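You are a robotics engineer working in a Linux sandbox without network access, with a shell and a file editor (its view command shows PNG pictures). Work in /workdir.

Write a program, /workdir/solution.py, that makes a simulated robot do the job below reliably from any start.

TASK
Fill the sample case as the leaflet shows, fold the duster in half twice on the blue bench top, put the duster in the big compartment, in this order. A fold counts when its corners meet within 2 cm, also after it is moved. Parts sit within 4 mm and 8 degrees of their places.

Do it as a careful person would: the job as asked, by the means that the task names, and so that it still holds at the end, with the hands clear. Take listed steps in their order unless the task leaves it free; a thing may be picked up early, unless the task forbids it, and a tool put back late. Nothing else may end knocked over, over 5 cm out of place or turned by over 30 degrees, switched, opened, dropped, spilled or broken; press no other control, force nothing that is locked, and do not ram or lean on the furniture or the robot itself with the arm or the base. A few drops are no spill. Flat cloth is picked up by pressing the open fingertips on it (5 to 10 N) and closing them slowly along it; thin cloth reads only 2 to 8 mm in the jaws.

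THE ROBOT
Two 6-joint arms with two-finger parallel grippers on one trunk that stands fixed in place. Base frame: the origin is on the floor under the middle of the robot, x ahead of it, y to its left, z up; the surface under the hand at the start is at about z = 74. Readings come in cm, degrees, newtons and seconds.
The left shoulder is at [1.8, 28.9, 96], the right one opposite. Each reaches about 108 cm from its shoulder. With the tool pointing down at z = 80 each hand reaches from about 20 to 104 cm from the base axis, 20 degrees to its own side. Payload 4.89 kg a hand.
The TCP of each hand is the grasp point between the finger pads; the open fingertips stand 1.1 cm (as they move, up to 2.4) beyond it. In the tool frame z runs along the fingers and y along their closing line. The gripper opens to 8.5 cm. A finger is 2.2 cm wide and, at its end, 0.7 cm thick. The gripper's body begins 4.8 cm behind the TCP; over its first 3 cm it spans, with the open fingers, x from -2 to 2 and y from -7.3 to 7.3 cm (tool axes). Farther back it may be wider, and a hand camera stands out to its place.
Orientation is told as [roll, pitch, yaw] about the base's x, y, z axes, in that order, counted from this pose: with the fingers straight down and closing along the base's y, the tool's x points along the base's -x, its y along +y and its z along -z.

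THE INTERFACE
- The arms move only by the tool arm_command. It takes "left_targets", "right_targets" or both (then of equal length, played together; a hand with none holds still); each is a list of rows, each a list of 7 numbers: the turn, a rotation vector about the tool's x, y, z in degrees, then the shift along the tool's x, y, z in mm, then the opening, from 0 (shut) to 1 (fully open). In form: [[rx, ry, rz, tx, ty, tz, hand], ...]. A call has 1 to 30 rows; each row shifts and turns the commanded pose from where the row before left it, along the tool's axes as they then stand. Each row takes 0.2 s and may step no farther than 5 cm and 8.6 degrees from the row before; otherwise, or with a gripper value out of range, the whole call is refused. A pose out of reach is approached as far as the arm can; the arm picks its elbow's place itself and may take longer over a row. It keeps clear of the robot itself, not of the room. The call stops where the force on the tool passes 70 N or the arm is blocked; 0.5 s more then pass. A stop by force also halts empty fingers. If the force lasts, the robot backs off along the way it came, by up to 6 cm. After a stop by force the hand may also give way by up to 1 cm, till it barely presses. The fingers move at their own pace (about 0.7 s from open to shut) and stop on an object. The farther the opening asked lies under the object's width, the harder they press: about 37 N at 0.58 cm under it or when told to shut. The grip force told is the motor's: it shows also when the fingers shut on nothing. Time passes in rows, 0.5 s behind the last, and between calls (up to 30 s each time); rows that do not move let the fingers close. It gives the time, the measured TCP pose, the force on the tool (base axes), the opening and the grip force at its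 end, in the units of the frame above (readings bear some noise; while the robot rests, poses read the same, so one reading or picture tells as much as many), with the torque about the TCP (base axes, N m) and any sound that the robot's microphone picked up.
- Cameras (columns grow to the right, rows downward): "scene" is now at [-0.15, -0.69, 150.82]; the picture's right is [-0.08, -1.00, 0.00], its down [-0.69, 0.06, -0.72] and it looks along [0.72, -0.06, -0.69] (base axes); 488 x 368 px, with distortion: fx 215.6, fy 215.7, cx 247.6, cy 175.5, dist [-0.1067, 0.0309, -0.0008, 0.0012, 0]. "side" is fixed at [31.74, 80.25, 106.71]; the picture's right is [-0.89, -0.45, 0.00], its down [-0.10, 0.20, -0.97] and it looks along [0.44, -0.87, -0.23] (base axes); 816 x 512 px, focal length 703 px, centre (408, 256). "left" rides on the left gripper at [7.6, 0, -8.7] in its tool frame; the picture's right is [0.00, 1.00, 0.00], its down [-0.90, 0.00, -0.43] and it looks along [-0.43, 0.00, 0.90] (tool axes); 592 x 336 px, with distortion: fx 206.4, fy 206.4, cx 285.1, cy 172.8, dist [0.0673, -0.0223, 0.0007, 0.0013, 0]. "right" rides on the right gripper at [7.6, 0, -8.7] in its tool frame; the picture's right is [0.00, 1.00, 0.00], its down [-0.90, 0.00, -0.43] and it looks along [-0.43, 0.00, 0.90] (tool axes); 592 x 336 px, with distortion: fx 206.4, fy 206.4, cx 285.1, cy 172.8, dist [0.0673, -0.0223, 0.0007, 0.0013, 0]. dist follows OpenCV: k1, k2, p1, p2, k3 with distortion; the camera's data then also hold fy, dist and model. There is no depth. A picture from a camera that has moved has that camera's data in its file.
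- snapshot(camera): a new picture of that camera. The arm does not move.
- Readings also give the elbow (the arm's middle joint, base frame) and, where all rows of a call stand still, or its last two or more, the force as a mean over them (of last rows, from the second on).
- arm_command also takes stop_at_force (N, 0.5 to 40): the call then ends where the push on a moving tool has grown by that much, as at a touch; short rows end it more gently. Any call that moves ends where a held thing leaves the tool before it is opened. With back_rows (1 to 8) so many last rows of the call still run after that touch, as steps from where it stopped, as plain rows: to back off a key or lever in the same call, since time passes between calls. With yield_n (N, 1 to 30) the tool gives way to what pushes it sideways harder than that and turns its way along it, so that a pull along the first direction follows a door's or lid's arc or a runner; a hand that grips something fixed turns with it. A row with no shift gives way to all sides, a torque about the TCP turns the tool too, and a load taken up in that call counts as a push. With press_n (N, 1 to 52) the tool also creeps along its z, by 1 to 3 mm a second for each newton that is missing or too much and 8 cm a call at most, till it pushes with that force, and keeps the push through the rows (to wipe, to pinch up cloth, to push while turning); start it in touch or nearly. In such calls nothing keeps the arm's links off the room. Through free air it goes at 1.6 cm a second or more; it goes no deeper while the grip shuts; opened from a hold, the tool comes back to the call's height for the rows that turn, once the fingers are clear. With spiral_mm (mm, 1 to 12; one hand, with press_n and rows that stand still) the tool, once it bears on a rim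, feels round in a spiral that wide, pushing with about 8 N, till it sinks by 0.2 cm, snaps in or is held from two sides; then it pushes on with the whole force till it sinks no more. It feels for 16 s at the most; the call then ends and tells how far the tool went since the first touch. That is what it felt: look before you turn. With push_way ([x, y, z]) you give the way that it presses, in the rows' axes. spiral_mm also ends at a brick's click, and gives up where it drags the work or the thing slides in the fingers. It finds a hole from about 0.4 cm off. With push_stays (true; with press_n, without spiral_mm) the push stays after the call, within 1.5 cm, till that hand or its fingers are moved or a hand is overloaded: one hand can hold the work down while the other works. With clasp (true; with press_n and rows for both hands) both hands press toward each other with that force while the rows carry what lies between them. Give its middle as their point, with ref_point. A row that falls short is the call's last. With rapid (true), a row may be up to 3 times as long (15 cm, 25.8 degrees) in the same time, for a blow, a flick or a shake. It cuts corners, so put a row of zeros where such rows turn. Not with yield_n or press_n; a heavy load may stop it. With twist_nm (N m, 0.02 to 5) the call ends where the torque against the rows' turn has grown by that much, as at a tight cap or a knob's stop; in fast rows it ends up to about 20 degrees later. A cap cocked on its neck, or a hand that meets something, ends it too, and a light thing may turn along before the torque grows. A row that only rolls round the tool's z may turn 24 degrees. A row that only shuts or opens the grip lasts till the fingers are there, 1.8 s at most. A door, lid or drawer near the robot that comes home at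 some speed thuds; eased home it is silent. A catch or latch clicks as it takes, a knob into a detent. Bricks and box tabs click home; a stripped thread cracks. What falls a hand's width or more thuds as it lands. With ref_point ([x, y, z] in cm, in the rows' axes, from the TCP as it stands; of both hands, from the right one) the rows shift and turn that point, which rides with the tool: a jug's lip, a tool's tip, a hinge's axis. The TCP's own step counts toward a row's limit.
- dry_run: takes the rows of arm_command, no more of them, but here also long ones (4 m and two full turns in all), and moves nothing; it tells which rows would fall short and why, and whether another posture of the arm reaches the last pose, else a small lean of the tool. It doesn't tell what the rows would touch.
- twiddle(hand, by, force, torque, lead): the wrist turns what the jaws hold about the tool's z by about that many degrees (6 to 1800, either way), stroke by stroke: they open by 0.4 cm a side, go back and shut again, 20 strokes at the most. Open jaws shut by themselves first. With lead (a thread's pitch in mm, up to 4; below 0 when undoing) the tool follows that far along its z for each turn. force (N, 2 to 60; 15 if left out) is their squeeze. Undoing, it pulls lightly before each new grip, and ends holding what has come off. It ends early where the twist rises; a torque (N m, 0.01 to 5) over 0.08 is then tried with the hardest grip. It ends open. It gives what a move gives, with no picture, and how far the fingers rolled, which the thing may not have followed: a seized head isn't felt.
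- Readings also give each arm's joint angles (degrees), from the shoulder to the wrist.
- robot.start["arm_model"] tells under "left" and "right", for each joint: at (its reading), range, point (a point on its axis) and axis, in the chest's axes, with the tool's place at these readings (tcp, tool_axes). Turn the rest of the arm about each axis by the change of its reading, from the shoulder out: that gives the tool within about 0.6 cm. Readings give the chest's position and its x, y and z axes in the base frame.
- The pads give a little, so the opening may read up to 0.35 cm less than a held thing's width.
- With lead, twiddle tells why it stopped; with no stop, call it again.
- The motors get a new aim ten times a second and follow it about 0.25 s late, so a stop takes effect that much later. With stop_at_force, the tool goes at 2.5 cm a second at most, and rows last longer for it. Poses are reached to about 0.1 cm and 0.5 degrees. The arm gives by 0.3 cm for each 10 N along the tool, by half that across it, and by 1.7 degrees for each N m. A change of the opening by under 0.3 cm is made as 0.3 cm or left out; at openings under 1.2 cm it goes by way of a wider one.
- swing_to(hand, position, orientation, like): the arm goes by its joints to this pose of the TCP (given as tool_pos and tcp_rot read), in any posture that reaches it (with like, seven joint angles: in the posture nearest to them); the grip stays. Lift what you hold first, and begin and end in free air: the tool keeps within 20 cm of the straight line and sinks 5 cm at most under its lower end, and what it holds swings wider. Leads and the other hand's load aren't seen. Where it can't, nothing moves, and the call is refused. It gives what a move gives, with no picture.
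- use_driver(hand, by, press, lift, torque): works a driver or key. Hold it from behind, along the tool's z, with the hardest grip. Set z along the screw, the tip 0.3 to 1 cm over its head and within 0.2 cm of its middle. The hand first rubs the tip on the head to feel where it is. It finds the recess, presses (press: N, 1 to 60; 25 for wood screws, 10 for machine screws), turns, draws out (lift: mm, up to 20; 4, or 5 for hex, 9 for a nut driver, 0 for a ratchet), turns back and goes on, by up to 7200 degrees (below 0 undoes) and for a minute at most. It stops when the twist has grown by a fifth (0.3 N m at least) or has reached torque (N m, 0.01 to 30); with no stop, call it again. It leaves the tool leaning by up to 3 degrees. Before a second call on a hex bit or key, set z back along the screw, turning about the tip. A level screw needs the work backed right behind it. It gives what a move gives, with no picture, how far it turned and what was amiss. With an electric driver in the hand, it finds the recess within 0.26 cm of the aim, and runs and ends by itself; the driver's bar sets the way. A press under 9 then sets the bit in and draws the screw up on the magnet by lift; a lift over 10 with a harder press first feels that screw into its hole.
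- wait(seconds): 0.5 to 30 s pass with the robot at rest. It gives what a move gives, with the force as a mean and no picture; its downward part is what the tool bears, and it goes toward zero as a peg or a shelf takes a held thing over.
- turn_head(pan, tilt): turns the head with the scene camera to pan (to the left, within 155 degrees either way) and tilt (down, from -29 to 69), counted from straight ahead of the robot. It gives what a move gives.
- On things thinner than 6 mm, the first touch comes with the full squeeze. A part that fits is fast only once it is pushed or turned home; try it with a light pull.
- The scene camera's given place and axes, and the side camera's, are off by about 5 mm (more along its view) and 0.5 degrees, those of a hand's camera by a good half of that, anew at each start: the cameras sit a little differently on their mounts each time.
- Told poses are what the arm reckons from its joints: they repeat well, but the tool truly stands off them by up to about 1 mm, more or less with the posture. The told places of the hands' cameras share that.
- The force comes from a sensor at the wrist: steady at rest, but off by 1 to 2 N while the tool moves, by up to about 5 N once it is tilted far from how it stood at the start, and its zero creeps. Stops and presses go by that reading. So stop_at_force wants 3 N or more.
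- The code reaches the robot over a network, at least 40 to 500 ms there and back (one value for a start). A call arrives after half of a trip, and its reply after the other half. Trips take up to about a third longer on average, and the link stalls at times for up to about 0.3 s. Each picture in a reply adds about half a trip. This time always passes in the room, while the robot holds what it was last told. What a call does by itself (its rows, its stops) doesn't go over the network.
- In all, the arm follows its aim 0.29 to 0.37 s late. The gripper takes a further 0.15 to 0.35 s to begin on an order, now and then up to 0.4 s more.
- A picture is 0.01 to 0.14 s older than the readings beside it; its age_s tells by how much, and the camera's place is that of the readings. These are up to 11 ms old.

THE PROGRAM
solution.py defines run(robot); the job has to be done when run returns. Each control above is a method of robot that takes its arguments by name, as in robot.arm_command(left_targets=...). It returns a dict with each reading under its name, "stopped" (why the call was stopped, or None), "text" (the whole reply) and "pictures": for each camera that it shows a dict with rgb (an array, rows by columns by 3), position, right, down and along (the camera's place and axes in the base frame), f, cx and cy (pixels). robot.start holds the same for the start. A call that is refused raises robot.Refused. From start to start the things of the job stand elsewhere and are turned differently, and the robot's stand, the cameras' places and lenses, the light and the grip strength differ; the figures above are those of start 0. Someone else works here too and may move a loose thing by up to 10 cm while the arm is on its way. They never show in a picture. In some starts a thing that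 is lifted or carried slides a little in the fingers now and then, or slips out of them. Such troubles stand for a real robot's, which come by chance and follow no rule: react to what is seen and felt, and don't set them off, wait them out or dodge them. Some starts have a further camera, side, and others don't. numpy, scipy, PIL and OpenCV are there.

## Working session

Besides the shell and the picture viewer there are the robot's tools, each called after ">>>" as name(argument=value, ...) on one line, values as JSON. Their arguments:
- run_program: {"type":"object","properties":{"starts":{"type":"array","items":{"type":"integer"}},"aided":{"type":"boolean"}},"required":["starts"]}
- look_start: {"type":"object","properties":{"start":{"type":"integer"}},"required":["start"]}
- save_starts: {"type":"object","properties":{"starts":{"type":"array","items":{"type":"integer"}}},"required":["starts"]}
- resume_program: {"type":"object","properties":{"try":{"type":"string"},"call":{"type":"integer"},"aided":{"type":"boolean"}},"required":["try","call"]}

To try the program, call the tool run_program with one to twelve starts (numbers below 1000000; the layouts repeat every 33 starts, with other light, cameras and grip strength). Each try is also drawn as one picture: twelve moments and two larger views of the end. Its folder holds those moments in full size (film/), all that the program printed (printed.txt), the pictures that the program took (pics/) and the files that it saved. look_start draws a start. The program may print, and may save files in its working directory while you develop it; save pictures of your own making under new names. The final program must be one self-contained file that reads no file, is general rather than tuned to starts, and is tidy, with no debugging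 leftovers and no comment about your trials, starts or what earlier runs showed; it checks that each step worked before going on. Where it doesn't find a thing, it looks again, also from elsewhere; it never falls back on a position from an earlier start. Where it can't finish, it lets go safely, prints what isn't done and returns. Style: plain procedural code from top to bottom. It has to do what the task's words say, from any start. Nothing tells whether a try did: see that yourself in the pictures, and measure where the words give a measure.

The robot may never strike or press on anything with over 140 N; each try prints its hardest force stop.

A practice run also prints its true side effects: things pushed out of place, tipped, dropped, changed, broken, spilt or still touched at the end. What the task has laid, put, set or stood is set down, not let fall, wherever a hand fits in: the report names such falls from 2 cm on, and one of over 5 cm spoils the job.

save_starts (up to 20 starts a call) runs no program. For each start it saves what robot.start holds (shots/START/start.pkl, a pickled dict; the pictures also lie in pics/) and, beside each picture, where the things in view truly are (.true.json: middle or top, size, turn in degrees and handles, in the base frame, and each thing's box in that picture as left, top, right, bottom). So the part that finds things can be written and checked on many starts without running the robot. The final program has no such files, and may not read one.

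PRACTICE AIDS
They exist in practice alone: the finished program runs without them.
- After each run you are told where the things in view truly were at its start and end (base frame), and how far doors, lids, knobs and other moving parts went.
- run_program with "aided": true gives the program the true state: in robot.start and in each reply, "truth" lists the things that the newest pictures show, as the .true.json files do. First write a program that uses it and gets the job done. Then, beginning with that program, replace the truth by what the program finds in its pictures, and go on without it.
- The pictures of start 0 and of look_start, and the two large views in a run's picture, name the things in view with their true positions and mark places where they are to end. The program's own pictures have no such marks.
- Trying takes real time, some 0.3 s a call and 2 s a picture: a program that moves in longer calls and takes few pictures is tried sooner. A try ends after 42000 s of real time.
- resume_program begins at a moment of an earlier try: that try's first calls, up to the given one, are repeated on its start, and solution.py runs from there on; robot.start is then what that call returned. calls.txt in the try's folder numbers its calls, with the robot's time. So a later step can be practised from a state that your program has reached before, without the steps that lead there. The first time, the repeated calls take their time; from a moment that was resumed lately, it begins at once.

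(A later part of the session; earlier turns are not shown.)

```bash
cd /workdir && cat dev/clsee.py dev/m3.py dev/dbg.py
```

```text
# ---------------------------------------------------------------- seeing the duster
# A corner is a dict: its tip, the directions of its two edges, how far each runs straight, and its angle.

def bench_front(picture):
    """The x of the bench top's front edge."""
    blue = np.median(plan_view(picture, picture['colours'][..., 2], (50, picture['position'][1] - 20), (20, 40), 0.05, BENCH), 1)
    return 50 + 0.05 * (4 + np.argmax(blue[8:] - blue[:-8]))


def cloth_outline(picture, z=BENCH + 0.2):
    """The duster's outline as it would lie on the level z, as points STRIDE apart with the cloth on their left, or None."""
    cell, origin = 0.12, np.array([40.0, picture['position'][1] - 50])
    colours = picture['colours']
    yellow = plan_view(picture, colours[..., :2].min(-1) - colours[..., 2], origin, (75, 100), cell, z)
    contours = cv2.findContours(np.uint8(cv2.GaussianBlur(yellow, (0, 0), 1) > 30), cv2.RETR_EXTERNAL, cv2.CHAIN_APPROX_NONE)[0]
    outlines = [origin + cell * contour[:, 0, ::-1] for contour in contours if cv2.contourArea(contour) * cell ** 2 > 50]
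    outlines = [points for points in outlines if state['front'] - 8 < points[:, 0].mean() < 108]
    if not outlines:
        return None
    points = max(outlines, key=lambda points: cv2.contourArea(np.float32(points)))
    points = points[::int(np.sign(cv2.contourArea(np.float32(points), True)))]
    points = np.mean([np.roll(points, k, 0) for k in (-1, 0, 1)], 0)
    run = np.cumsum(np.linalg.norm(points - np.roll(points, 1, 0), axis=1))
    return np.stack([np.interp(np.arange(run[0], run[-1], STRIDE), run, points[:, k]) for k in (0, 1)], 1)


def straight_run(points):
    """The line that these points begin with: a point on it, its direction, and how long they keep to it."""
    count = 8
    while count < len(points) and abs((points[3:count] - points[3]) @ across(unit(points[count] - points[3]))).max() < 0.45:
        count += 1
    first = points[3:min(count, 28)]
    return first.mean(0), unit(first[len(first) // 2:].mean(0) - first[:len(first) // 2].mean(0)), count * STRIDE


def cloth_corners(outline):
    ahead, behind = (np.roll(outline, k, 0) - outline for k in (-10, 10))
    angles = np.degrees(np.arctan2(ahead[:, 0] * behind[:, 1] - ahead[:, 1] * behind[:, 0], (ahead * behind).sum(1))) % 360
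    corners = []
    for k in np.flatnonzero((angles < 135) & (angles <= np.min([np.roll(angles, k) for k in range(-6, 7)], 0))):
        around = np.roll(outline, -k, 0)
        (a, u, m), (b, v, n) = straight_run(around[:200]), straight_run(around[:-200:-1])
        tip = a + u * ((b - a) @ across(v)) / (u @ across(v) + 1e-9)
        tip = outline[k] + unit(tip - outline[k]) * min(np.linalg.norm(tip - outline[k]), 0.5)
        corners.append({'index': k, 'tip': tip, 'edges': (u, v), 'runs': (m, n), 'angle': (bearing(v) - bearing(u)) % 360,
                        'inward': bearing(u + v)})
    return corners


def squareness(corner):
    """How much a corner of the outline looks like one of the duster's own corners lying flat, up to 1."""
    return min(min(corner['runs']) / 6, 1) - max(abs(corner['angle'] - 90) - 8, 0) / 45


def tail_of(outline, direction=180):
    """The corner that sticks out farthest along this bearing, or None."""
    corners = [] if outline is None else cloth_corners(outline)
    return max(corners, key=lambda corner: corner['tip'] @ heading(direction) + 2 * squareness(corner), default=None)


def nearest_corner(outline, xy, radius):
    corners = [] if outline is None else [c for c in cloth_corners(outline) if np.linalg.norm(c['tip'] - xy) < radius]
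    return max(corners, key=lambda corner: squareness(corner) - np.linalg.norm(corner['tip'] - xy) / 5, default=None)


def edge_between(left, right):
    """The edge between two corners: the frame in its middle, with x pointing into the cloth, and its length."""
    chord = left['tip'] - right['tip']
    return np.array([*(right['tip'] + chord / 2), wrap(bearing(chord) - 90)]), np.linalg.norm(chord)


def near_edge(outline, width):
    """The straight edge of about this length that faces the robot best, or None."""
    corners = [] if outline is None else [corner for corner in cloth_corners(outline) if squareness(corner) > 0.2]
    edges = []
    for left in corners:
        for right in corners:
            frame, length = edge_between(left, right)
            between = np.roll(outline, -left['index'], 0)[:(right['index'] - left['index']) % len(outline) + 1]
            if abs(length - width) < 2.5 and abs(within(frame, between)[:, 0]).max() < 2.0:
                edges.append((frame, length))
    return min(edges, key=lambda edge: abs(wrap(edge[0][2])), default=None)


def boxed(outline):
    """The outline's bounding rectangle: its frame, with x along its length, its sides, and the share that is cloth."""
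    middle, sides, angle = cv2.minAreaRect(np.float32(outline))
    frame = np.array([*middle, angle + 90 * (sides[1] > sides[0])])
    return frame, np.sort(sides)[::-1], cv2.contourArea(np.float32(outline)) / np.prod(sides)

VARIANT = {}
def box_check(y, want):
    park(OTHER[state['outer']])
    outline = cloth_view(state['outer'], behind_edge(7, y), 34)
    log('== box', *(boxed(outline) if outline is not None else [None]))
    return outline is not None and abs(boxed(outline)[1] - want).max() < 3.5

def second_half():
    outer = state['outer']
    box_check(lane(outer, 19), (30, 15))
    ok = fold(15, lane(outer, 13)); log('== fold2', ok)
    if not ok: return
    box_check(lane(outer, 13), (15, 15))
    ok = stow(lane(outer, 13)); log('== stow', ok)
    if not ok: return
    hand = hand_for(state['case'][1] + 8)
    park(OTHER[hand])
    cloth_view(hand, placed(state['case'], PLACE['duster']), 30)

def run(robot):
    init(robot)
    t0 = robot.start['time_s']
    LIMIT[:] = (t0 + 300, 6000) if t0 > 100 else (200, 2400)
    state['side'] = 'left'
    s = int(os.getcwd().split('start')[-1])
    k = [2, 4, 6, 7, 8, 9, 10, 16, 17, 18, 20, 25].index(s)
    VARIANT['taut'] = k % 2
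    try:
        find_case()
        for hand in HANDS:
            calibrate(hand)
        measure_bench()
        log('zone', state['outer'], lane(state['outer'], 0), state['front'], [t['top'] for t in truth('blue bench top')], VARIANT)
        if t0 > 100:
            return second_half()
        for attempt in range(3):
            put_down()
            outline = find_duster()
            log('== attempt', attempt)
            if outline is None: return
            depth = take_corner(outline); log('== corner', depth)
            if depth is None: continue
            ok = spread(depth); log('== spread', ok)
            if not ok: continue
            ok = fold(30, lane(state['outer'], 19)); log('== fold1', ok)
            if ok:
                return second_half()
    except OutOfTime:
        log('out of time')

import pickle, time, os
T0 = time.time()
def log(*a):
    with open('log.txt', 'a') as f:
        print(*[np.round(x, 2).tolist() if isinstance(x, (np.ndarray, float)) else x for x in a], file=f)
def truth(name):
    return [t for t in state['now'].get('truth') or [] if t['name'] == name]
def duster():
    t = truth('duster'); return t[0] if t else None
def tcorners():
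    return np.array(duster()['own_corners'])
def rep(tag, *hands):
    st = state['now']; d = duster()
    log(tag, '#%d' % state.get('n', 0), 't', st['time_s'], 'real', int(time.time() - T0), *[x for h in hands for x in (h[0], np.round(where(h), 1), 'F', st[h + '_wrist_force'], 'gap', gap(h))], (st['stopped'] or '')[:20], d and (d['own_corners'], d['lies_open'], d.get('top_z')))
_call = call
LIMIT = [900, 4000]
class OutOfTime(Exception): pass
def call(name, **kw):
    if state['now']['time_s'] > LIMIT[0] or time.time() - T0 > LIMIT[1]: raise OutOfTime()
    r = _call(name, **kw)
    state['n'] = state.get('n', 0) + 1
    if name == 'snapshot':
        pickle.dump({'pic': r['pictures'][kw['camera']], 'now': {k: v for k, v in state['now'].items() if k not in ('pictures', 'text', 'arm_model')}, 'error': dict(state['error']), 'case': state['case']}, open('s%03d_%s.pkl' % (state['n'], kw['camera']), 'wb'))
    if r.get('stopped') and 'as much as was asked' not in r['stopped']: log('   stopped:', r['stopped'][:100].replace('the force on the tool changed by as much as was asked','touch').split(';')[0])
    return r
DEBUG = 0
def init(robot):
    state.update(robot=robot, now=dict(robot.start), case=None, parts={}, seated=set(), hindered=set(),
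                 error={h: np.zeros(6) for h in HANDS}, gain={h: np.ones(3, np.float32) for h in HANDS})
    state['opening'] = {h: (robot.start[h + '_finger_gap'] if robot.start[h + '_grip_force'] < 5 else 0) for h in HANDS}
```

```bash
cd /workdir && cat tl.py cv.py raw.py cz.py dev/off.py; ls runs | tail -16
```

```text
import sys,re
for r in sys.argv[1:]:
    out=[]
    for l in open(f'runs/{r}/log.txt'):
        w=l.split()
        if l.startswith('zone'): out.append('[front %s %s]'%(w[3],l[l.index('{'):].strip()))
        elif l.startswith('== attempt'): out.append('\n  A%s'%w[2])
        elif l.startswith('=='): out.append(' '.join(w[1:]))
        elif w[0] in('pinched','taken'): out.append(w[0][0]+w[1]+'('+','.join(re.findall(r'gap ([\d.]+)',l))+')')
        elif w[0]=='brought': out.append('b'+''.join('!' for g in re.findall(r'gap ([\d.]+)',l) if float(g)<0.04))
        elif w[0]=='look': out.append('L'+w[1][1:])
        elif w[0]=='tail': out.append('s%.1f'%float(w[-1]))
        elif w[0]=='slid': out.append('slid')
        elif w[0]=='released': out.append('R')
        elif w[0]=='taut': out.append('taut%.1f/%.1f'%(float(w[1]),float(w[3])))
        elif w[0]=='stopped:': out.append('STOP '+' '.join(w[4:14]))
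    print(r,' '.join(out))
# usage: cv.py out cols size run[:from-to] ...   plan views of the cloth pictures
import sys
exec(open('/workdir/dev/off.py').read())
out,cols,px=sys.argv[1],int(sys.argv[2]),int(sys.argv[3]); ims=[]
for a in sys.argv[4:]:
    r,_,rng=a.partition(':'); ns=nums(r)
    if ',' in rng: ns=[int(n) for n in rng.split(',') if n]
    else:
        lo,hi=(rng or '22-999').split('-'); ns=[n for n in ns if int(lo)<=n<=int(hi)]
    for n in ns:
        d=shot(r,n); bt=tr(d,'blue bench top'); state['front']=bt[0]['top'][0]-38 if bt else 56
        if not tr(d,'duster'): continue
        size=float(os.environ.get('SIZE',48))
        ims.append(draw_cloth(d,size,size/px,label=f"{r.replace('start','')} {n}"))
cv2.imwrite(out,mont(ims,cols)); print(len(ims))
# usage: raw.py out cols scale run:n,n,...   raw pictures cropped round the cloth
import sys
exec(open('/workdir/dev/off.py').read())
out,cols,px=sys.argv[1],int(sys.argv[2]),int(sys.argv[3]); ims=[]
for a in sys.argv[4:]:
    r,_,rng=a.partition(':')
    for n in [int(n) for n in rng.split(',') if n]:
        d=shot(r,n); p=d['pic']; c=p['colours']; m=(c[...,:2].min(-1)-c[...,2])>30
        ys,xs=np.nonzero(cv2.morphologyEx(np.uint8(m),cv2.MORPH_OPEN,np.ones((9,9)))); cx,cy=(xs.min()+xs.max())/2,(ys.min()+ys.max())/2; h=max(np.ptp(xs)/2*0.75,np.ptp(ys)/2)+15
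        k=px*0.75/(2*h); M=np.array([[k,0,px/2-k*cx],[0,k,px*.375-k*cy]])
        g=p['rgb'].astype(np.float32); lum=g[...,:2].mean(-1); mu=np.median(lum[m])
        g=np.where(m[...,None],np.clip(g*np.clip(1+1.8*(lum/mu-1),0.2,2)[...,None]*190/mu,0,255),g)
        im=cv2.warpAffine(cv2.cvtColor(np.uint8(g),cv2.COLOR_RGB2BGR),M,(px,int(px*.75)),flags=cv2.INTER_CUBIC)
        for t in tr(d,'duster'):
            for i,q in enumerate(project(p,t['own_corners'])):
                q=M@[*q,1]
                if abs(q).max()<3000: cv2.circle(im,(int(q[0]),int(q[1])),3,(0,0,255),1); cv2.putText(im,str(i),(int(q[0])+4,int(q[1])+12),0,.4,(0,0,255),1)
        cv2.putText(im,f"{r.replace('start','')} {n}",(3,12),0,0.45,(255,255,255),1); ims.append(im)
cv2.imwrite(out,mont(ims,cols))
# usage: cz.py out cols px cm run:n/k,n/k ...   close crops round true corner k
import sys
exec(open('/workdir/dev/off.py').read())
out,cols,px,cm=sys.argv[1],int(sys.argv[2]),int(sys.argv[3]),float(sys.argv[4]); ims=[]
for a in sys.argv[5:]:
    r,_,rng=a.partition(':')
    for t in rng.split(','):
        n,k=map(int,t.split('/')); d=shot(r,n); p=d['pic']; C=np.array(tr(d,'duster')[0]['own_corners'])
        cx,cy=project(p,C[k]); s=px/(cm*p['f']/((C[k]-p['position'])@p['along'])); M=np.array([[s,0,px/2-s*cx],[0,s,px/2-s*cy]])
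        c=p['colours']; m=(c[...,:2].min(-1)-c[...,2])>30; g=p['rgb'].astype(np.float32); lum=g[...,:2].mean(-1); mu=np.median(lum[m])
        w=np.clip((c[...,:2].min(-1)-c[...,2])/90,0,1)[...,None]
        g=np.clip(g*(1-w+w*np.clip(1+1.5*(lum/mu-1),0.2,2)[...,None])*190/mu,0,255)
        im=cv2.warpAffine(cv2.cvtColor(np.uint8(g),cv2.COLOR_RGB2BGR),M,(px,px),flags=cv2.INTER_CUBIC)
        for i,q in enumerate(project(p,C)):
            q=M@[*q,1]
            if abs(q).max()<3000: cv2.circle(im,(int(q[0]),int(q[1])),3,(0,0,255),1); cv2.putText(im,'%d z%.1f'%(i,C[i,2]-74),(int(q[0])+4,int(q[1])+12),0,.35,(0,0,255),1)
        cv2.putText(im,f"{r.replace('start','')} {n}",(3,12),0,0.45,(255,255,255),1); ims.append(im)
cv2.imwrite(out,mont(ims,cols))
import pickle,glob,os,sys,time
sys.path.insert(0,'/workdir')
from mont import mont
exec(open('/workdir/dev/const.py').read()); exec(open('/workdir/dev/core.py').read()); exec(open('/workdir/dev/see.py').read()); exec(open('/workdir/dev/parts.py').read())
exec(open('/workdir/dev/clsee.py').read())
def log(*a): pass
np.set_printoptions(precision=2,suppress=True,linewidth=200)
DEBUG=0
def shots(run,n=999):
    out=[]; G={}
    for f in sorted(glob.glob(f'/workdir/runs/{run}/s[0-9]*.pkl'),key=lambda f:int(os.path.basename(f)[1:].split('_')[0])):
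        d=pickle.load(open(f,'rb')); d['cam']=f[:-4].split('_')[-1]; d['file']=os.path.basename(f); out.append(d)
        if len(out)<=n: d['pic']=balanced(d['pic'],G.get(d['cam'],np.ones(3,np.float32))); G[d['cam']]=d['pic']['gain']; d['pic']['shown']=past_fingers(d['pic'],d['now'].get(d['cam']+'_finger_gap',0))
    return out
def tr(d,name): return [t for t in d['now'].get('truth') or [] if t['name']==name]
def tcase(d):
    t=[t for t in tr(d,'sample case') if t['centre'][0]>60]; return np.array(t[0]['centre'][:2]+[t[0]['yaw']],float) if t else None
def bgr(p): return cv2.cvtColor(p['rgb'],cv2.COLOR_RGB2BGR)

def tparts(d):
    out={}
    st=tr(d,'neon sample')
    if len(st)==8: out.update(zip(STICKS,st))
    for n in PARTS[8:]:
        if tr(d,n): out[n]=tr(d,n)[0]
    return out
def shot(run,n):
    f=glob.glob(f'/workdir/runs/{run}/s{n:03d}_*.pkl')[0]; d=pickle.load(open(f,'rb')); d['cam']=f[:-4].split('_')[-1]
    p=d['pic']
    if d['cam'] in d.get('error',{}): p=corrected(p,d['error'][d['cam']])
    d['pic']=balanced(p,np.ones(3,np.float32)); d['pic']['shown']=past_fingers(d['pic'],d['now'].get(d['cam']+'_finger_gap',0)); return d
def nums(run): return sorted(int(os.path.basename(f)[1:].split('_')[0]) for f in glob.glob(f'/workdir/runs/{run}/s[0-9]*.pkl'))

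def draw_cloth(d,size=48,cell=0.16,label='',centre=None,z=74.2):
    t=(tr(d,'duster') or [None])[0]; state.setdefault('front',56); ol=cloth_outline(d['pic'])
    c=centre if centre is not None else (ol.max(0)+ol.min(0))/2 if ol is not None else np.array(t['centre'][:2])
    o=c-size/2; im=plan_view(d['pic'],bgr(d['pic']),o,(size+.001,size+.001),cell,z); P=lambda p:tuple(int(v) for v in ((np.array(p[:2])-o)[::-1]/cell))
    if ol is not None:
        for k in cloth_corners(ol):
            col=(0,120,0) if squareness(k)>0.4 else (90,90,90)
            for e,r in zip(k['edges'],k['runs']): cv2.line(im,P(k['tip']),P(k['tip']+e*min(r,4)),col,1)
            cv2.putText(im,'%d/%.1f'%(k['angle'],squareness(k)),P(k['tip']-heading(k['inward'])*2+(0,-2)),0,0.33,(255,255,255),1)
        for a,b in clean_edges(ol): cv2.line(im,P(a['tip']),P(b['tip']),(255,0,255),1)
    if t:
        for k,p in enumerate(t['own_corners']):
            cv2.circle(im,P(p),3,(0,0,255),1); cv2.putText(im,f'{k}',P(np.array(p[:2])+0.8),0,0.35,(0,0,255),1)
    cv2.putText(im,f"{label} {t and t['lies_open']}",(3,12),0,0.4,(255,255,255),1)
    return im
010_start7
010_start8
010_start9
011_start10
011_start16
011_start17
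011_start18
011_start2
011_start20
011_start25
011_start4
011_start6
011_start7
011_start8
011_start9
012_start16
```

```bash
cd /workdir && cut -c1-330 runs/011_start2/log.txt | head -70
```

```text
   spot case [87.75, -7.59, 85.74] 0.74 0.99
calibrate left 3 [87.37, -7.27, 85.98] [-0.07, -0.12, -0.31, 0.19, 0.15, 0.01] 1.0
calibrate right 3 [87.37, -7.44, 85.78] [-0.04, -0.3, -0.11, -0.01, 0.27, -0.1] 1.0
zone left 8.24 63.1 [[99.0, 0.0, 74.0]] {'taut': 0}
look #23 t 56.7 real 144 l [82.4, 24.1, 110.7, -0.0, 0.0, 0.0] F [0.8, -0.4, 0.2] gap 8.5  ([[74.3, 30.8, 76.3], [80.1, 27.3, 74.1], [90.6, 23.6, 74.5], [74.4, 30.2, 74.9]], 0.21, 80.1)
== attempt 0
pinched #26 t 65.8 real 244 l [84.5, 19.0, 84.7, 2.9, -0.1, -0.2] F [1.0, 0.3, -1.0] gap 0.23  ([[75.0, 28.9, 75.2], [80.1, 27.6, 74.1], [89.4, 20.1, 77.2], [74.9, 28.7, 74.1]], 0.15, 84.6)
brought #28 t 71.7 real 329 l [57.0, 19.0, 116.3, 89.7, 0.2, 0.1] F [0.9, -0.2, -1.6] gap 0.23  ([[57.1, 20.7, 88.0], [55.9, 11.7, 99.3], [56.5, 23.9, 108.7], [52.4, 15.5, 93.2]], 0.11, 116.2)
brought #29 t 74.3 real 364 l [56.0, 24.2, 94.4, 90.1, -0.0, 0.1] F [0.2, -0.8, -0.6] gap 0.23  ([[59.1, 26.9, 66.1], [56.1, 16.8, 77.3], [55.6, 29.2, 86.7], [53.0, 20.3, 71.0]], 0.11, 94.2)
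brought #30 t 78.1 real 417 l [93.0, 24.2, 82.9, 90.1, -0.1, 0.1] F [-0.3, 0.1, -0.4] gap 0.23  ([[70.1, 29.2, 74.1], [82.2, 18.3, 74.1], [92.9, 29.2, 75.2], [75.4, 18.4, 74.8]], 0.35, 82.7)
released #32 t 81.7 real 441 l [93.0, 24.3, 88.8, 90.0, 0.1, 0.1] F [0.2, -0.6, -1.2] gap 4.52  ([[70.1, 29.2, 74.1], [82.2, 18.3, 74.1], [92.9, 28.9, 74.1], [75.4, 18.8, 74.4]], 0.4, 78.2)
look #34 t 85.3 real 452 l [57.1, 24.2, 96.2, -0.1, 19.9, -0.1] F [0.4, -1.0, 0.8] gap 8.5  ([[70.1, 29.2, 74.1], [82.2, 18.3, 74.1], [92.9, 28.9, 74.1], [75.4, 18.8, 74.4]], 0.4, 78.2)
   tail [70.18, 28.92] angle 85 inward -9 (11.600000000000001, 8.200000000000001) point [70.18, 28.92] short 10.58
slid #36 t 92.1 real 477 l [66.0, 28.0, 76.5, -0.0, 0.5, -0.3] F [1.6, -0.3, 3.7] gap 2.03  ([[64.3, 29.2, 74.1], [77.5, 18.9, 74.1], [87.5, 30.5, 74.1], [70.5, 19.0, 74.4]], 0.41, 78.2)
look #39 t 96.4 real 497 l [57.2, 28.8, 96.0, -0.2, 19.9, 0.1] F [0.6, -0.3, -0.4] gap 8.5  ([[64.3, 29.0, 74.1], [77.5, 18.9, 74.1], [87.5, 30.5, 74.1], [70.5, 19.0, 74.4]], 0.41, 78.2)
   tail [64.38, 28.77] angle 86 inward -5 (11.600000000000001, 7.800000000000001) point [64.38, 28.77] short 4.78
slid #41 t 102.8 real 517 l [66.1, 28.2, 76.6, 0.1, 0.2, 0.0] F [0.8, -0.6, -1.1] gap 1.95  ([[64.3, 29.0, 74.1], [77.5, 18.9, 74.1], [87.5, 30.5, 74.1], [70.5, 19.0, 74.4]], 0.41, 78.2)
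look #44 t 106.9 real 535 l [57.1, 28.8, 96.1, 0.1, 19.9, -0.2] F [1.1, -0.7, 0.0] gap 8.5  ([[64.3, 29.0, 74.1], [77.5, 18.9, 74.1], [87.5, 30.5, 74.1], [70.5, 19.0, 74.4]], 0.41, 78.2)
   tail [64.38, 28.75] angle 85 inward -5 (11.600000000000001, 7.800000000000001) point [64.38, 28.75] short 4.78
slid #46 t 112.4 real 555 l [66.1, 28.2, 76.6, 0.1, 0.0, 0.0] F [1.3, -0.5, 0.3] gap 2.03  ([[63.7, 28.9, 74.1], [77.3, 18.9, 74.1], [87.0, 30.7, 74.1], [70.3, 18.9, 74.4]], 0.41, 78.2)
look #49 t 115.9 real 575 l [57.0, 28.9, 96.0, -0.3, 20.2, -0.2] F [1.6, -0.7, 0.3] gap 8.5  ([[63.9, 28.8, 74.1], [77.3, 18.9, 74.1], [87.0, 30.7, 74.1], [70.3, 18.9, 74.4]], 0.41, 78.2)
   tail [64.01, 28.61] angle 86 inward -4 (11.8, 7.800000000000001) point [64.01, 28.61] short 4.41
slid #51 t 121.5 real 592 l [66.1, 28.2, 76.6, 0.1, 0.4, 0.1] F [1.1, 0.2, -0.1] gap 2.03  ([[63.4, 28.8, 74.1], [77.0, 18.9, 74.1], [86.6, 30.8, 74.1], [70.0, 18.9, 74.4]], 0.41, 78.2)
== corner None
look #55 t 129.5 real 619 l [82.6, 24.1, 110.2, 0.1, -0.3, 0.4] F [1.0, -0.9, -0.4] gap 8.5  ([[63.5, 28.7, 74.1], [77.0, 18.9, 74.1], [86.6, 30.8, 74.1], [70.0, 18.9, 74.4]], 0.41, 78.2)
== attempt 1
pinched #58 t 139.0 real 692 l [88.7, 24.2, 84.5, 53.7, -0.0, -0.2] F [0.4, -0.5, -1.0] gap 0.23  ([[65.8, 28.6, 74.1], [80.8, 19.3, 74.1], [90.8, 27.9, 74.2], [71.6, 19.1, 74.1]], 0.35, 84.0)
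brought #60 t 144.1 real 751 l [57.0, 24.2, 116.3, 90.1, 0.1, 0.3] F [0.7, -0.4, -0.6] gap 0.23  ([[57.1, 20.2, 88.2], [59.1, 19.7, 102.0], [58.1, 29.1, 105.5], [52.3, 23.0, 92.1]], 0.14, 115.8)
brought #61 t 146.7 real 778 l [56.1, 24.1, 94.4, 90.0, -0.2, -0.2] F [0.4, -0.3, 0.1] gap 0.23  ([[56.5, 20.1, 66.4], [58.1, 19.2, 80.2], [56.9, 29.3, 83.6], [52.0, 23.1, 70.0]], 0.14, 93.9)
brought #62 t 150.5 real 819 l [93.0, 24.2, 83.2, 90.0, 0.3, -0.1] F [-0.1, -1.2, -0.9] gap 0.23  ([[69.4, 19.1, 74.1], [86.3, 22.0, 74.1], [91.1, 29.8, 74.1], [72.9, 23.2, 74.4]], 0.35, 82.7)
released #64 t 154.0 real 838 l [93.0, 24.2, 89.1, 89.9, 0.3, -0.1] F [-0.2, -0.2, -1.0] gap 4.52  ([[69.4, 19.1, 74.1], [86.3, 22.0, 74.1], [91.5, 30.8, 74.1], [73.1, 23.1, 74.4]], 0.4, 78.6)
look #66 t 157.6 real 848 l [57.2, 24.2, 96.2, -0.0, 20.2, 0.3] F [0.6, -0.4, 0.0] gap 8.5  ([[69.4, 19.1, 74.1], [86.3, 22.0, 74.1], [91.5, 30.8, 74.1], [73.1, 23.1, 74.4]], 0.4, 78.6)
   tail [69.59, 19.07] angle 88 inward 16 (12.8, 10.4) point [69.59, 19.07] short 9.99
slid #68 t 164.3 real 876 l [66.1, 20.9, 76.6, 0.1, 0.4, 0.0] F [2.5, 0.0, 4.2] gap 1.95  ([[62.3, 19.0, 74.1], [79.8, 21.7, 74.1], [85.4, 30.9, 74.4], [65.7, 23.4, 74.2]], 0.42, 78.3)
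look #71 t 168.3 real 896 l [57.2, 19.1, 96.1, 0.1, 20.0, -0.2] F [1.1, -0.6, -0.5] gap 8.5  ([[62.4, 19.0, 74.1], [79.8, 21.7, 74.1], [85.4, 30.9, 74.4], [65.8, 23.4, 74.5]], 0.42, 78.3)
   tail [62.46, 18.92] angle 85 inward 16 (13.200000000000001, 11.0) point [62.46, 18.92] short 2.86
slid #73 t 173.5 real 921 l [66.1, 20.8, 76.7, -0.0, 0.3, -0.3] F [0.7, -0.9, -0.9] gap 1.99  ([[62.2, 19.0, 74.1], [79.6, 21.7, 74.1], [85.4, 30.9, 74.5], [65.6, 23.5, 74.3]], 0.42, 78.3)
look #76 t 176.9 real 938 l [57.1, 18.9, 96.0, 0.0, 20.0, 0.1] F [1.1, -0.3, 0.6] gap 8.5  ([[62.2, 18.9, 74.1], [79.7, 21.7, 74.1], [85.4, 30.9, 74.5], [65.7, 23.5, 74.5]], 0.42, 78.3)
   tail [62.33, 18.9] angle 86 inward 16 (13.200000000000001, 11.0) point [62.33, 18.9] short 2.73
slid #78 t 182.0 real 961 l [66.1, 20.8, 76.8, -0.1, 0.1, -0.1] F [1.0, -0.2, -1.4] gap 2.03  ([[62.2, 18.9, 74.1], [79.6, 21.7, 74.1], [85.4, 30.9, 74.5], [65.7, 23.5, 74.3]], 0.42, 78.3)
look #81 t 185.4 real 978 l [57.1, 19.0, 96.1, -0.0, 19.9, -0.2] F [0.8, -0.3, -0.8] gap 8.46  ([[62.2, 18.9, 74.1], [79.7, 21.7, 74.1], [85.4, 30.9, 74.5], [65.7, 23.5, 74.5]], 0.42, 78.3)
   tail [62.37, 18.91] angle 86 inward 16 (13.0, 10.8) point [62.37, 18.91] short 2.77
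slid #83 t 190.5 real 1003 l [66.1, 20.8, 76.7, -0.1, -0.2, 0.1] F [0.3, -1.0, -0.6] gap 1.95  ([[62.2, 18.9, 74.1], [79.6, 21.7, 74.1], [85.4, 30.9, 74.5], [65.6, 23.5, 74.4]], 0.42, 78.3)
== corner None
look #87 t 199.6 real 1034 l [82.6, 24.2, 110.4, -0.1, -0.3, 0.5] F [-0.1, -0.1, -0.2] gap 8.5  ([[62.2, 18.9, 74.1], [79.7, 21.7, 74.1], [85.4, 30.9, 74.5], [65.7, 23.5, 74.5]], 0.42, 78.3)
== attempt 2
out of time
```

```bash
cd /workdir && sed -i '/clean_edges/d' dev/off.py && sed -i "s/bt\[0\]\['top'\]\[0\]-38/bt[0]['top'][0]-36/" cv.py && python tl.py $(ls runs | grep ^011)
```

```text
011_start10 [front 62.95 {'taut': 0}] L23 
  A0 p#26(0.32) b b b R L34 s22.8 slid L39 s-0.5 t#42(0.16) corner 3.52 b b b L48 s8.7 spread False b R L55 
  A1 p#58(0.24) b b b R L66 s12.2 slid L71 s2.0 slid L76 s2.0 slid L81 s2.1 slid corner None L87 
  A2
011_start16 [front 58.1 {'taut': 1}] L21 
  A0 p#24(0.33) b b b R L32 s21.0 slid L37 s0.7 slid L42 s0.6 slid L47 s0.7 slid corner None L53 
  A1 p#56(0.27) b b b R L64 s8.9 slid L69 s3.7 slid L74 s3.7 slid L79 s3.7 slid corner None L85 
  A2 p#88(0.27) b b b R L96 s8.8 slid L101 s3.9 slid
011_start17 [front 63.0 {'taut': 0}] L23 
  A0 p#26(0.31) b b b R L34 s18.5 slid L39 s6.1 slid L44 s5.8 slid L49 s5.8 slid corner None L55 
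  A1 p#58(0.29) b b b R L66 s11.3 slid L71 s0.5 t#74(0.21) corner 2.53 b b b L80 s6.0 spread False b R L87 
  A2 p#90(0.44) b b
011_start18 [front 58.1 {'taut': 1}] L23 
  A0 p#26(0.2) b b b R L34 s-1.2 slid L39 s-1.2 slid L44 s-1.2 slid L49 s-1.3 slid corner None L55 
  A1 p#58(0.56) b b b R L66 s14.3 slid L71 s-0.0 t#74(0.32) corner 3.02 b b b L80 s4.5 slid L85 s4.6 slid L90 s4.6 slid L95 s4.7 slid
011_start2 [front 63.1 {'taut': 0}] L23 
  A0 p#26(0.23) b b b R L34 s10.6 slid L39 s4.8 slid L44 s4.8 slid L49 s4.4 slid corner None L55 
  A1 p#58(0.23) b b b R L66 s10.0 slid L71 s2.9 slid L76 s2.7 slid L81 s2.8 slid corner None L87 
  A2
011_start20 [front 58.05 {'taut': 0}] L21 
  A0 p#24(0.24) b b b R L32 s8.3 slid L37 s0.0 t#40(0.32) corner 2.99 b b b L46 s3.4 slid L51 s4.7 slid L56 s4.6 slid L61 s4.8 slid spread False b R L71 
  A1 p#74(0.21) b b b R
011_start25 [front 63.0 {'taut': 1}] L23 
  A0 p#26(0.32) b b b R L34 s3.3 slid L39 s3.3 slid L44 s3.3 slid L49 s3.3 slid corner None L55 
  A1 p#58(0.24) b b b R L66 s5.0 slid L71 s1.5 slid L76 s1.4 slid L81 s1.4 slid corner None L87 
  A2 p#90(0.43) b b b R L98 s12.2 slid
011_start4 [front 58.0 {'taut': 1}] L23 
  A0 p#26(0.33) b b b R L34 s2.5 slid L39 s2.5 slid L44 s2.6 slid L49 s2.5 slid corner None L55 
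  A1 p#58(0.33) b b b R L66 s8.0 slid L71 s4.0 slid L76 s3.1 slid L81 s3.0 slid corner None L87 
  A2 p#90(0.07) corner None
011_start6 [front 58.05 {'taut': 0}] L23 
  A0 p#26(0.36) b b b R L34 s10.9 slid L39 s4.4 slid L44 s4.4 slid L49 s4.4 slid corner None L55 
  A1 p#58(0.4) b b b R L66 s21.1 slid L71 s3.3 slid L76 s3.2 slid L81 s3.2 slid corner None L87 
  A2 p#90(0.2) b b b R L98 s10.5
011_start7 [front 58.0 {'taut': 1}] L23 
  A0 p#26(0.43) b b b R L34 s18.9 slid L39 s5.1 slid L44 s4.9 slid L49 s4.6 slid corner None L55 
  A1 p#58(0.28) b b b R L66 s3.6 slid L71 s3.5 slid L76 s3.2 slid L81 s3.1 slid corner None L87 
  A2
011_start8 [front 58.0 {'taut': 0}] L23 
  A0 p#26(0.29) b b b R L34 s20.4 slid L39 s2.2 slid L44 s2.1 slid L49 s2.2 slid corner None L55 
  A1 p#58(0.26) b b b R L66 s10.3 slid L71 s0.4 t#74(0.19) corner 2.64 b b b L80 s0.7 slid L85 s1.6 slid L90 s1.8 slid L95 s1.5 slid spread False b
011_start9 [front 58.0 {'taut': 1}] L23 
  A0 p#26(0.36) b b b R L34 s22.0 slid L39 s0.4 t#42(0.19) corner 2.62 b b b L48 s1.4 slid L53 s2.2 slid L58 s2.3 slid L63 s2.1 slid spread False b R L73 
  A1 p#76(0.53) b b b R L84 s11.8 slid L89 s4.5 slid L94 s4.5 slid
```

```bash
cd /workdir && SIZE=52 python cv.py tmp/a.png 3 420 011_start10:48, 011_start17:80, 011_start18:80, 011_start20:46, 011_start8:80, 011_start9:48, && for s in 10:42 17:74 18:74 20:40 8:74 9:42; do r=${s%:*}; n=${s#*:}; grep -A7 "^taken #$n " runs/011_start$r/log.txt | cut -c1-290; echo; done
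```

```text
6
taken #42 t 103.7 real 617 l [60.4, 28.6, 75.4, -97.9, 58.9, -16.3] F [-0.6, -0.6, 2.0] gap 0.16  ([[62.0, 37.0, 74.2], [63.3, 28.6, 75.7], [66.4, 14.3, 74.5], [59.4, 28.3, 75.9]], 0.34, 78.0)
== corner 3.52
brought #44 t 107.8 real 666 l [57.0, 28.0, 117.4, -89.9, 0.2, 0.2] F [-0.6, 0.9, -0.5] gap 0.16  ([[62.3, 24.7, 89.8], [58.4, 27.7, 77.1], [48.6, 31.7, 92.1], [57.0, 27.4, 118.4]], 0.16, 118.4)
brought #45 t 110.0 real 692 l [55.9, 24.7, 94.3, -89.9, -0.1, -0.3] F [0.4, 0.1, -0.4] gap 0.16  ([[61.3, 20.3, 66.9], [57.7, 26.0, 54.2], [50.5, 25.0, 68.6], [55.9, 24.2, 95.3]], 0.15, 95.3)
brought #46 t 112.7 real 723 l [81.9, 24.7, 91.3, -89.9, -0.2, -0.3] F [0.5, 0.5, -0.9] gap 0.16  ([[65.4, 23.4, 74.1], [60.9, 24.1, 61.1], [63.1, 28.5, 74.4], [81.9, 24.2, 92.3]], 0.4, 92.3)
look #48 t 116.6 real 772 r [56.8, 6.8, 95.8, 0.1, 20.0, -0.1] F [0.2, 0.4, 0.1] gap 8.52  ([[65.4, 23.4, 74.1], [61.8, 24.2, 61.0], [63.1, 28.5, 74.4], [81.9, 24.2, 92.2]], 0.39, 92.2)
   tail [61.88, 13.07] angle 110 inward 77 (20.8, 7.800000000000001) point [68.18, 15.44] short 8.73
== spread False

taken #74 t 152.4 real 910 l [60.5, 31.2, 75.6, -81.6, 59.1, 17.4] F [-1.8, -2.3, 0.9] gap 0.21  ([[60.6, 31.3, 75.6], [69.3, 23.5, 74.6], [82.4, 24.7, 74.1], [71.2, 39.8, 74.1]], 0.34, 78.9)
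== corner 2.53
brought #76 t 156.5 real 953 l [57.0, 31.8, 118.4, -90.2, -0.1, -0.2] F [-0.3, -0.2, 0.0] gap 0.21  ([[57.0, 31.9, 118.2], [58.3, 45.1, 92.0], [55.3, 31.4, 76.3], [54.7, 24.6, 90.1]], 0.15, 118.2)
brought #77 t 158.7 real 974 l [56.1, 29.8, 94.4, -90.2, -0.0, -0.1] F [0.3, 0.0, 0.2] gap 0.21  ([[56.0, 29.8, 94.2], [60.1, 25.5, 66.5], [54.4, 29.3, 51.9], [51.1, 32.5, 66.5]], 0.1, 94.2)
brought #78 t 161.3 real 1000 l [82.0, 29.8, 92.3, -89.7, 0.1, 0.4] F [0.0, 0.3, -0.1] gap 0.21  ([[82.0, 29.8, 92.1], [62.6, 25.4, 73.9], [61.5, 32.2, 59.9], [62.0, 31.9, 73.9]], 0.3, 92.1)
look #80 t 166.1 real 1049 r [56.9, 11.6, 96.0, 0.1, 19.8, 0.0] F [-0.3, 0.2, 0.3] gap 8.53  ([[81.9, 29.8, 92.1], [62.7, 25.4, 73.9], [61.5, 32.1, 59.9], [62.0, 31.9, 74.0]], 0.3, 92.1)
   tail [59.46, 20.13] angle 98 inward 70 (29.200000000000003, 3.2) point [65.53, 22.55] short 6.03
== spread False

taken #74 t 156.6 real 888 l [55.4, 27.6, 75.5, -104.5, 56.2, -29.8] F [-1.1, 1.3, 0.4] gap 0.32  ([[80.1, 13.9, 74.1], [79.4, 24.9, 74.2], [55.5, 24.9, 75.6], [61.7, 23.7, 74.1]], 0.34, 77.8)
== corner 3.02
brought #76 t 161.3 real 937 l [52.2, 26.5, 117.8, -89.9, -0.1, -0.1] F [0.3, -0.4, -0.1] gap 0.24  ([[50.7, 29.8, 79.9], [47.9, 30.3, 89.6], [52.3, 24.1, 116.8], [52.0, 18.6, 95.5]], 0.1, 118.6)
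brought #77 t 164.4 real 968 l [51.1, 22.9, 94.5, -89.9, 0.0, -0.1] F [0.2, -0.5, -0.7] gap 0.24  ([[49.9, 27.0, 56.6], [47.2, 25.8, 66.3], [51.2, 20.5, 93.5], [47.8, 17.7, 71.7]], 0.1, 95.4)
brought #78 t 167.2 real 1003 l [77.0, 22.8, 91.8, -89.9, -0.1, -0.0] F [-0.1, -0.1, -0.5] gap 0.24  ([[55.4, 24.9, 67.3], [59.2, 27.3, 74.7], [77.1, 20.4, 90.8], [69.6, 12.9, 74.1]], 0.32, 92.6)
look #80 t 170.7 real 1047 r [52.2, 5.0, 96.2, -0.1, 20.0, -0.1] F [0.0, 0.9, 0.5] gap 8.52  ([[55.7, 24.9, 67.2], [59.2, 27.3, 74.7], [77.1, 20.4, 90.8], [69.6, 12.9, 74.1]], 0.31, 92.6)
   tail [53.09, 20.33] angle 91 inward 29 (4.6000000000000005, 7.0) point [59.13, 20.17] short 4.53
slid #82 t 175.5 real 1106 r [60.4, 26.5, 77.4, 0.3, 19.4, 23.2] F [2.7, 1.9, 2.2] gap 1.96  ([[54.7, 24.6, 67.1], [56.5, 28.6, 74.7], [77.1, 20.3, 90.8], [68.7, 13.2, 74.1]], 0.31, 92.6)

taken #40 t 106.2 real 557 l [55.4, -4.1, 75.4, -78.2, 57.2, 23.9] F [0.3, 1.2, 3.9] gap 0.32  ([[59.6, 3.4, 74.1], [55.2, -4.6, 75.6], [71.7, 9.6, 74.1], [81.5, 5.2, 76.1]], 0.35, 78.8)
== corner 2.99
brought #42 t 111.4 real 613 l [52.1, -3.4, 117.8, -89.9, 0.2, 0.1] F [-0.3, 0.4, 0.5] gap 0.28  ([[46.7, -6.7, 92.5], [52.1, -3.8, 118.4], [52.2, 0.3, 92.3], [55.3, -6.8, 79.1]], 0.14, 118.4)
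brought #43 t 114.6 real 646 l [51.0, 1.0, 94.4, -89.9, -0.0, 0.1] F [-0.1, -0.4, 0.0] gap 0.28  ([[45.8, -1.8, 69.0], [51.0, 0.7, 95.0], [49.3, 5.0, 69.0], [55.6, -1.6, 55.8]], 0.15, 95.0)
brought #44 t 117.4 real 674 l [77.1, 0.9, 91.8, -89.9, -0.1, 0.1] F [-0.4, 0.0, 0.2] gap 0.28  ([[59.2, 1.9, 74.3], [77.1, 0.5, 92.4], [60.8, 3.3, 74.2], [57.9, -1.5, 63.4]], 0.35, 92.4)
look #46 t 120.2 real 711 r [52.1, -17.0, 96.0, -0.2, 19.7, -0.5] F [-0.2, -0.2, 1.0] gap 8.5  ([[59.2, 1.9, 74.3], [77.1, 0.5, 92.4], [60.8, 3.3, 74.2], [58.5, -1.5, 63.5]], 0.34, 92.4)
   tail [52.95, -6.86] angle 121 inward 14 (5.2, 16.0) point [57.96, -9.9] short 3.41
slid #48 t 124.9 real 760 r [60.1, -4.6, 77.8, -0.1, 25.4, 16.3] F [0.1, -0.1, 0.7] gap 1.99  ([[59.9, 2.7, 74.4], [77.1, 0.5, 92.4], [61.6, 4.2, 74.2], [58.1, -0.2, 64.1]], 0.34, 92.4)

taken #74 t 147.9 real 846 l [55.4, 28.3, 75.5, -78.7, 57.9, 23.8] F [2.3, -0.3, 5.4] gap 0.19  ([[55.2, 28.3, 75.7], [58.1, 28.7, 74.6], [86.6, 23.0, 74.1], [72.1, 42.3, 74.3]], 0.43, 78.9)
== corner 2.64
brought #76 t 153.0 real 889 l [52.0, 29.2, 118.2, -89.7, 0.0, -0.4] F [-0.8, 0.3, -0.8] gap 0.16  ([[52.0, 29.3, 118.4], [45.9, 29.1, 90.5], [50.4, 27.5, 76.1], [48.9, 31.0, 90.5]], 0.1, 118.4)
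brought #77 t 155.2 real 907 l [51.0, 30.9, 94.4, -90.2, 0.1, -0.0] F [-0.2, 0.2, -0.1] gap 0.16  ([[51.0, 31.1, 94.7], [45.1, 30.9, 66.7], [49.4, 30.2, 52.4], [48.4, 33.8, 66.9]], 0.1, 94.7)
brought #78 t 158.1 real 937 l [77.0, 30.8, 92.2, -89.9, 0.0, 0.0] F [-0.7, 0.1, -0.4] gap 0.19  ([[77.1, 31.0, 92.4], [57.1, 30.3, 74.3], [56.6, 30.1, 60.4], [57.8, 33.5, 74.2]], 0.32, 92.4)
look #80 t 162.9 real 986 r [52.0, 12.8, 96.0, 0.2, 20.2, 0.1] F [-1.2, -1.1, 0.0] gap 8.51  ([[77.1, 31.0, 92.5], [57.1, 30.3, 74.2], [56.3, 30.1, 60.4], [57.8, 33.5, 74.2]], 0.32, 92.5)
   tail [51.77, 24.88] angle 134 inward 2 (5.6000000000000005, 4.0) point [55.23, 20.72] short 0.73
slid #82 t 167.5 real 1032 r [60.4, 24.3, 77.9, -0.1, 18.9, 23.0] F [-0.1, -1.9, 0.7] gap 1.98  ([[77.1, 31.0, 92.5], [57.0, 30.3, 74.2], [56.2, 30.2, 60.3], [57.7, 33.5, 74.2]], 0.32, 92.5)

taken #42 t 96.3 real 545 l [55.5, 35.0, 75.6, -84.1, 59.9, 12.6] F [2.4, 0.0, 5.1] gap 0.19  ([[54.9, 35.1, 76.0], [60.0, 34.0, 77.1], [66.9, 23.5, 74.1], [56.6, 30.3, 75.1]], 0.28, 78.3)
== corner 2.62
brought #44 t 101.1 real 600 l [52.1, 35.6, 118.2, -90.2, 0.1, -0.0] F [-0.1, -0.3, -0.6] gap 0.19  ([[52.1, 35.8, 118.8], [58.0, 36.4, 90.7], [55.3, 35.8, 76.5], [47.2, 37.7, 90.9]], 0.12, 118.8)
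brought #45 t 104.2 real 631 l [51.0, 30.2, 94.5, -90.2, 0.1, -0.0] F [0.1, 0.0, -0.6] gap 0.17  ([[51.0, 30.4, 95.1], [55.2, 28.8, 67.0], [51.8, 29.3, 52.7], [46.7, 32.7, 67.2]], 0.11, 95.1)
brought #46 t 106.9 real 664 l [77.0, 30.4, 92.1, -89.7, -0.2, -0.0] F [0.0, -0.4, -0.6] gap 0.17  ([[77.0, 30.6, 92.7], [57.7, 28.9, 73.9], [54.9, 30.1, 60.6], [57.8, 34.5, 74.4]], 0.32, 92.7)
look #48 t 111.6 real 717 r [52.4, 12.2, 96.3, -0.1, 20.2, 0.1] F [-0.6, -0.1, -0.5] gap 8.52  ([[77.0, 30.6, 92.7], [57.8, 28.9, 73.9], [56.6, 30.1, 60.5], [57.9, 34.5, 74.4]], 0.31, 92.7)
   tail [51.99, 24.18] angle 139 inward 16 (5.6000000000000005, 10.200000000000001) point [55.93, 20.49] short 1.43
slid #50 t 116.2 real 765 r [60.2, 26.1, 77.4, 0.3, 18.9, 23.2] F [0.8, 0.7, -1.3] gap 2.04  ([[77.0, 30.6, 92.7], [58.0, 28.9, 74.1], [56.3, 29.8, 60.6], [57.6, 34.5, 74.3]], 0.31, 92.7)
```

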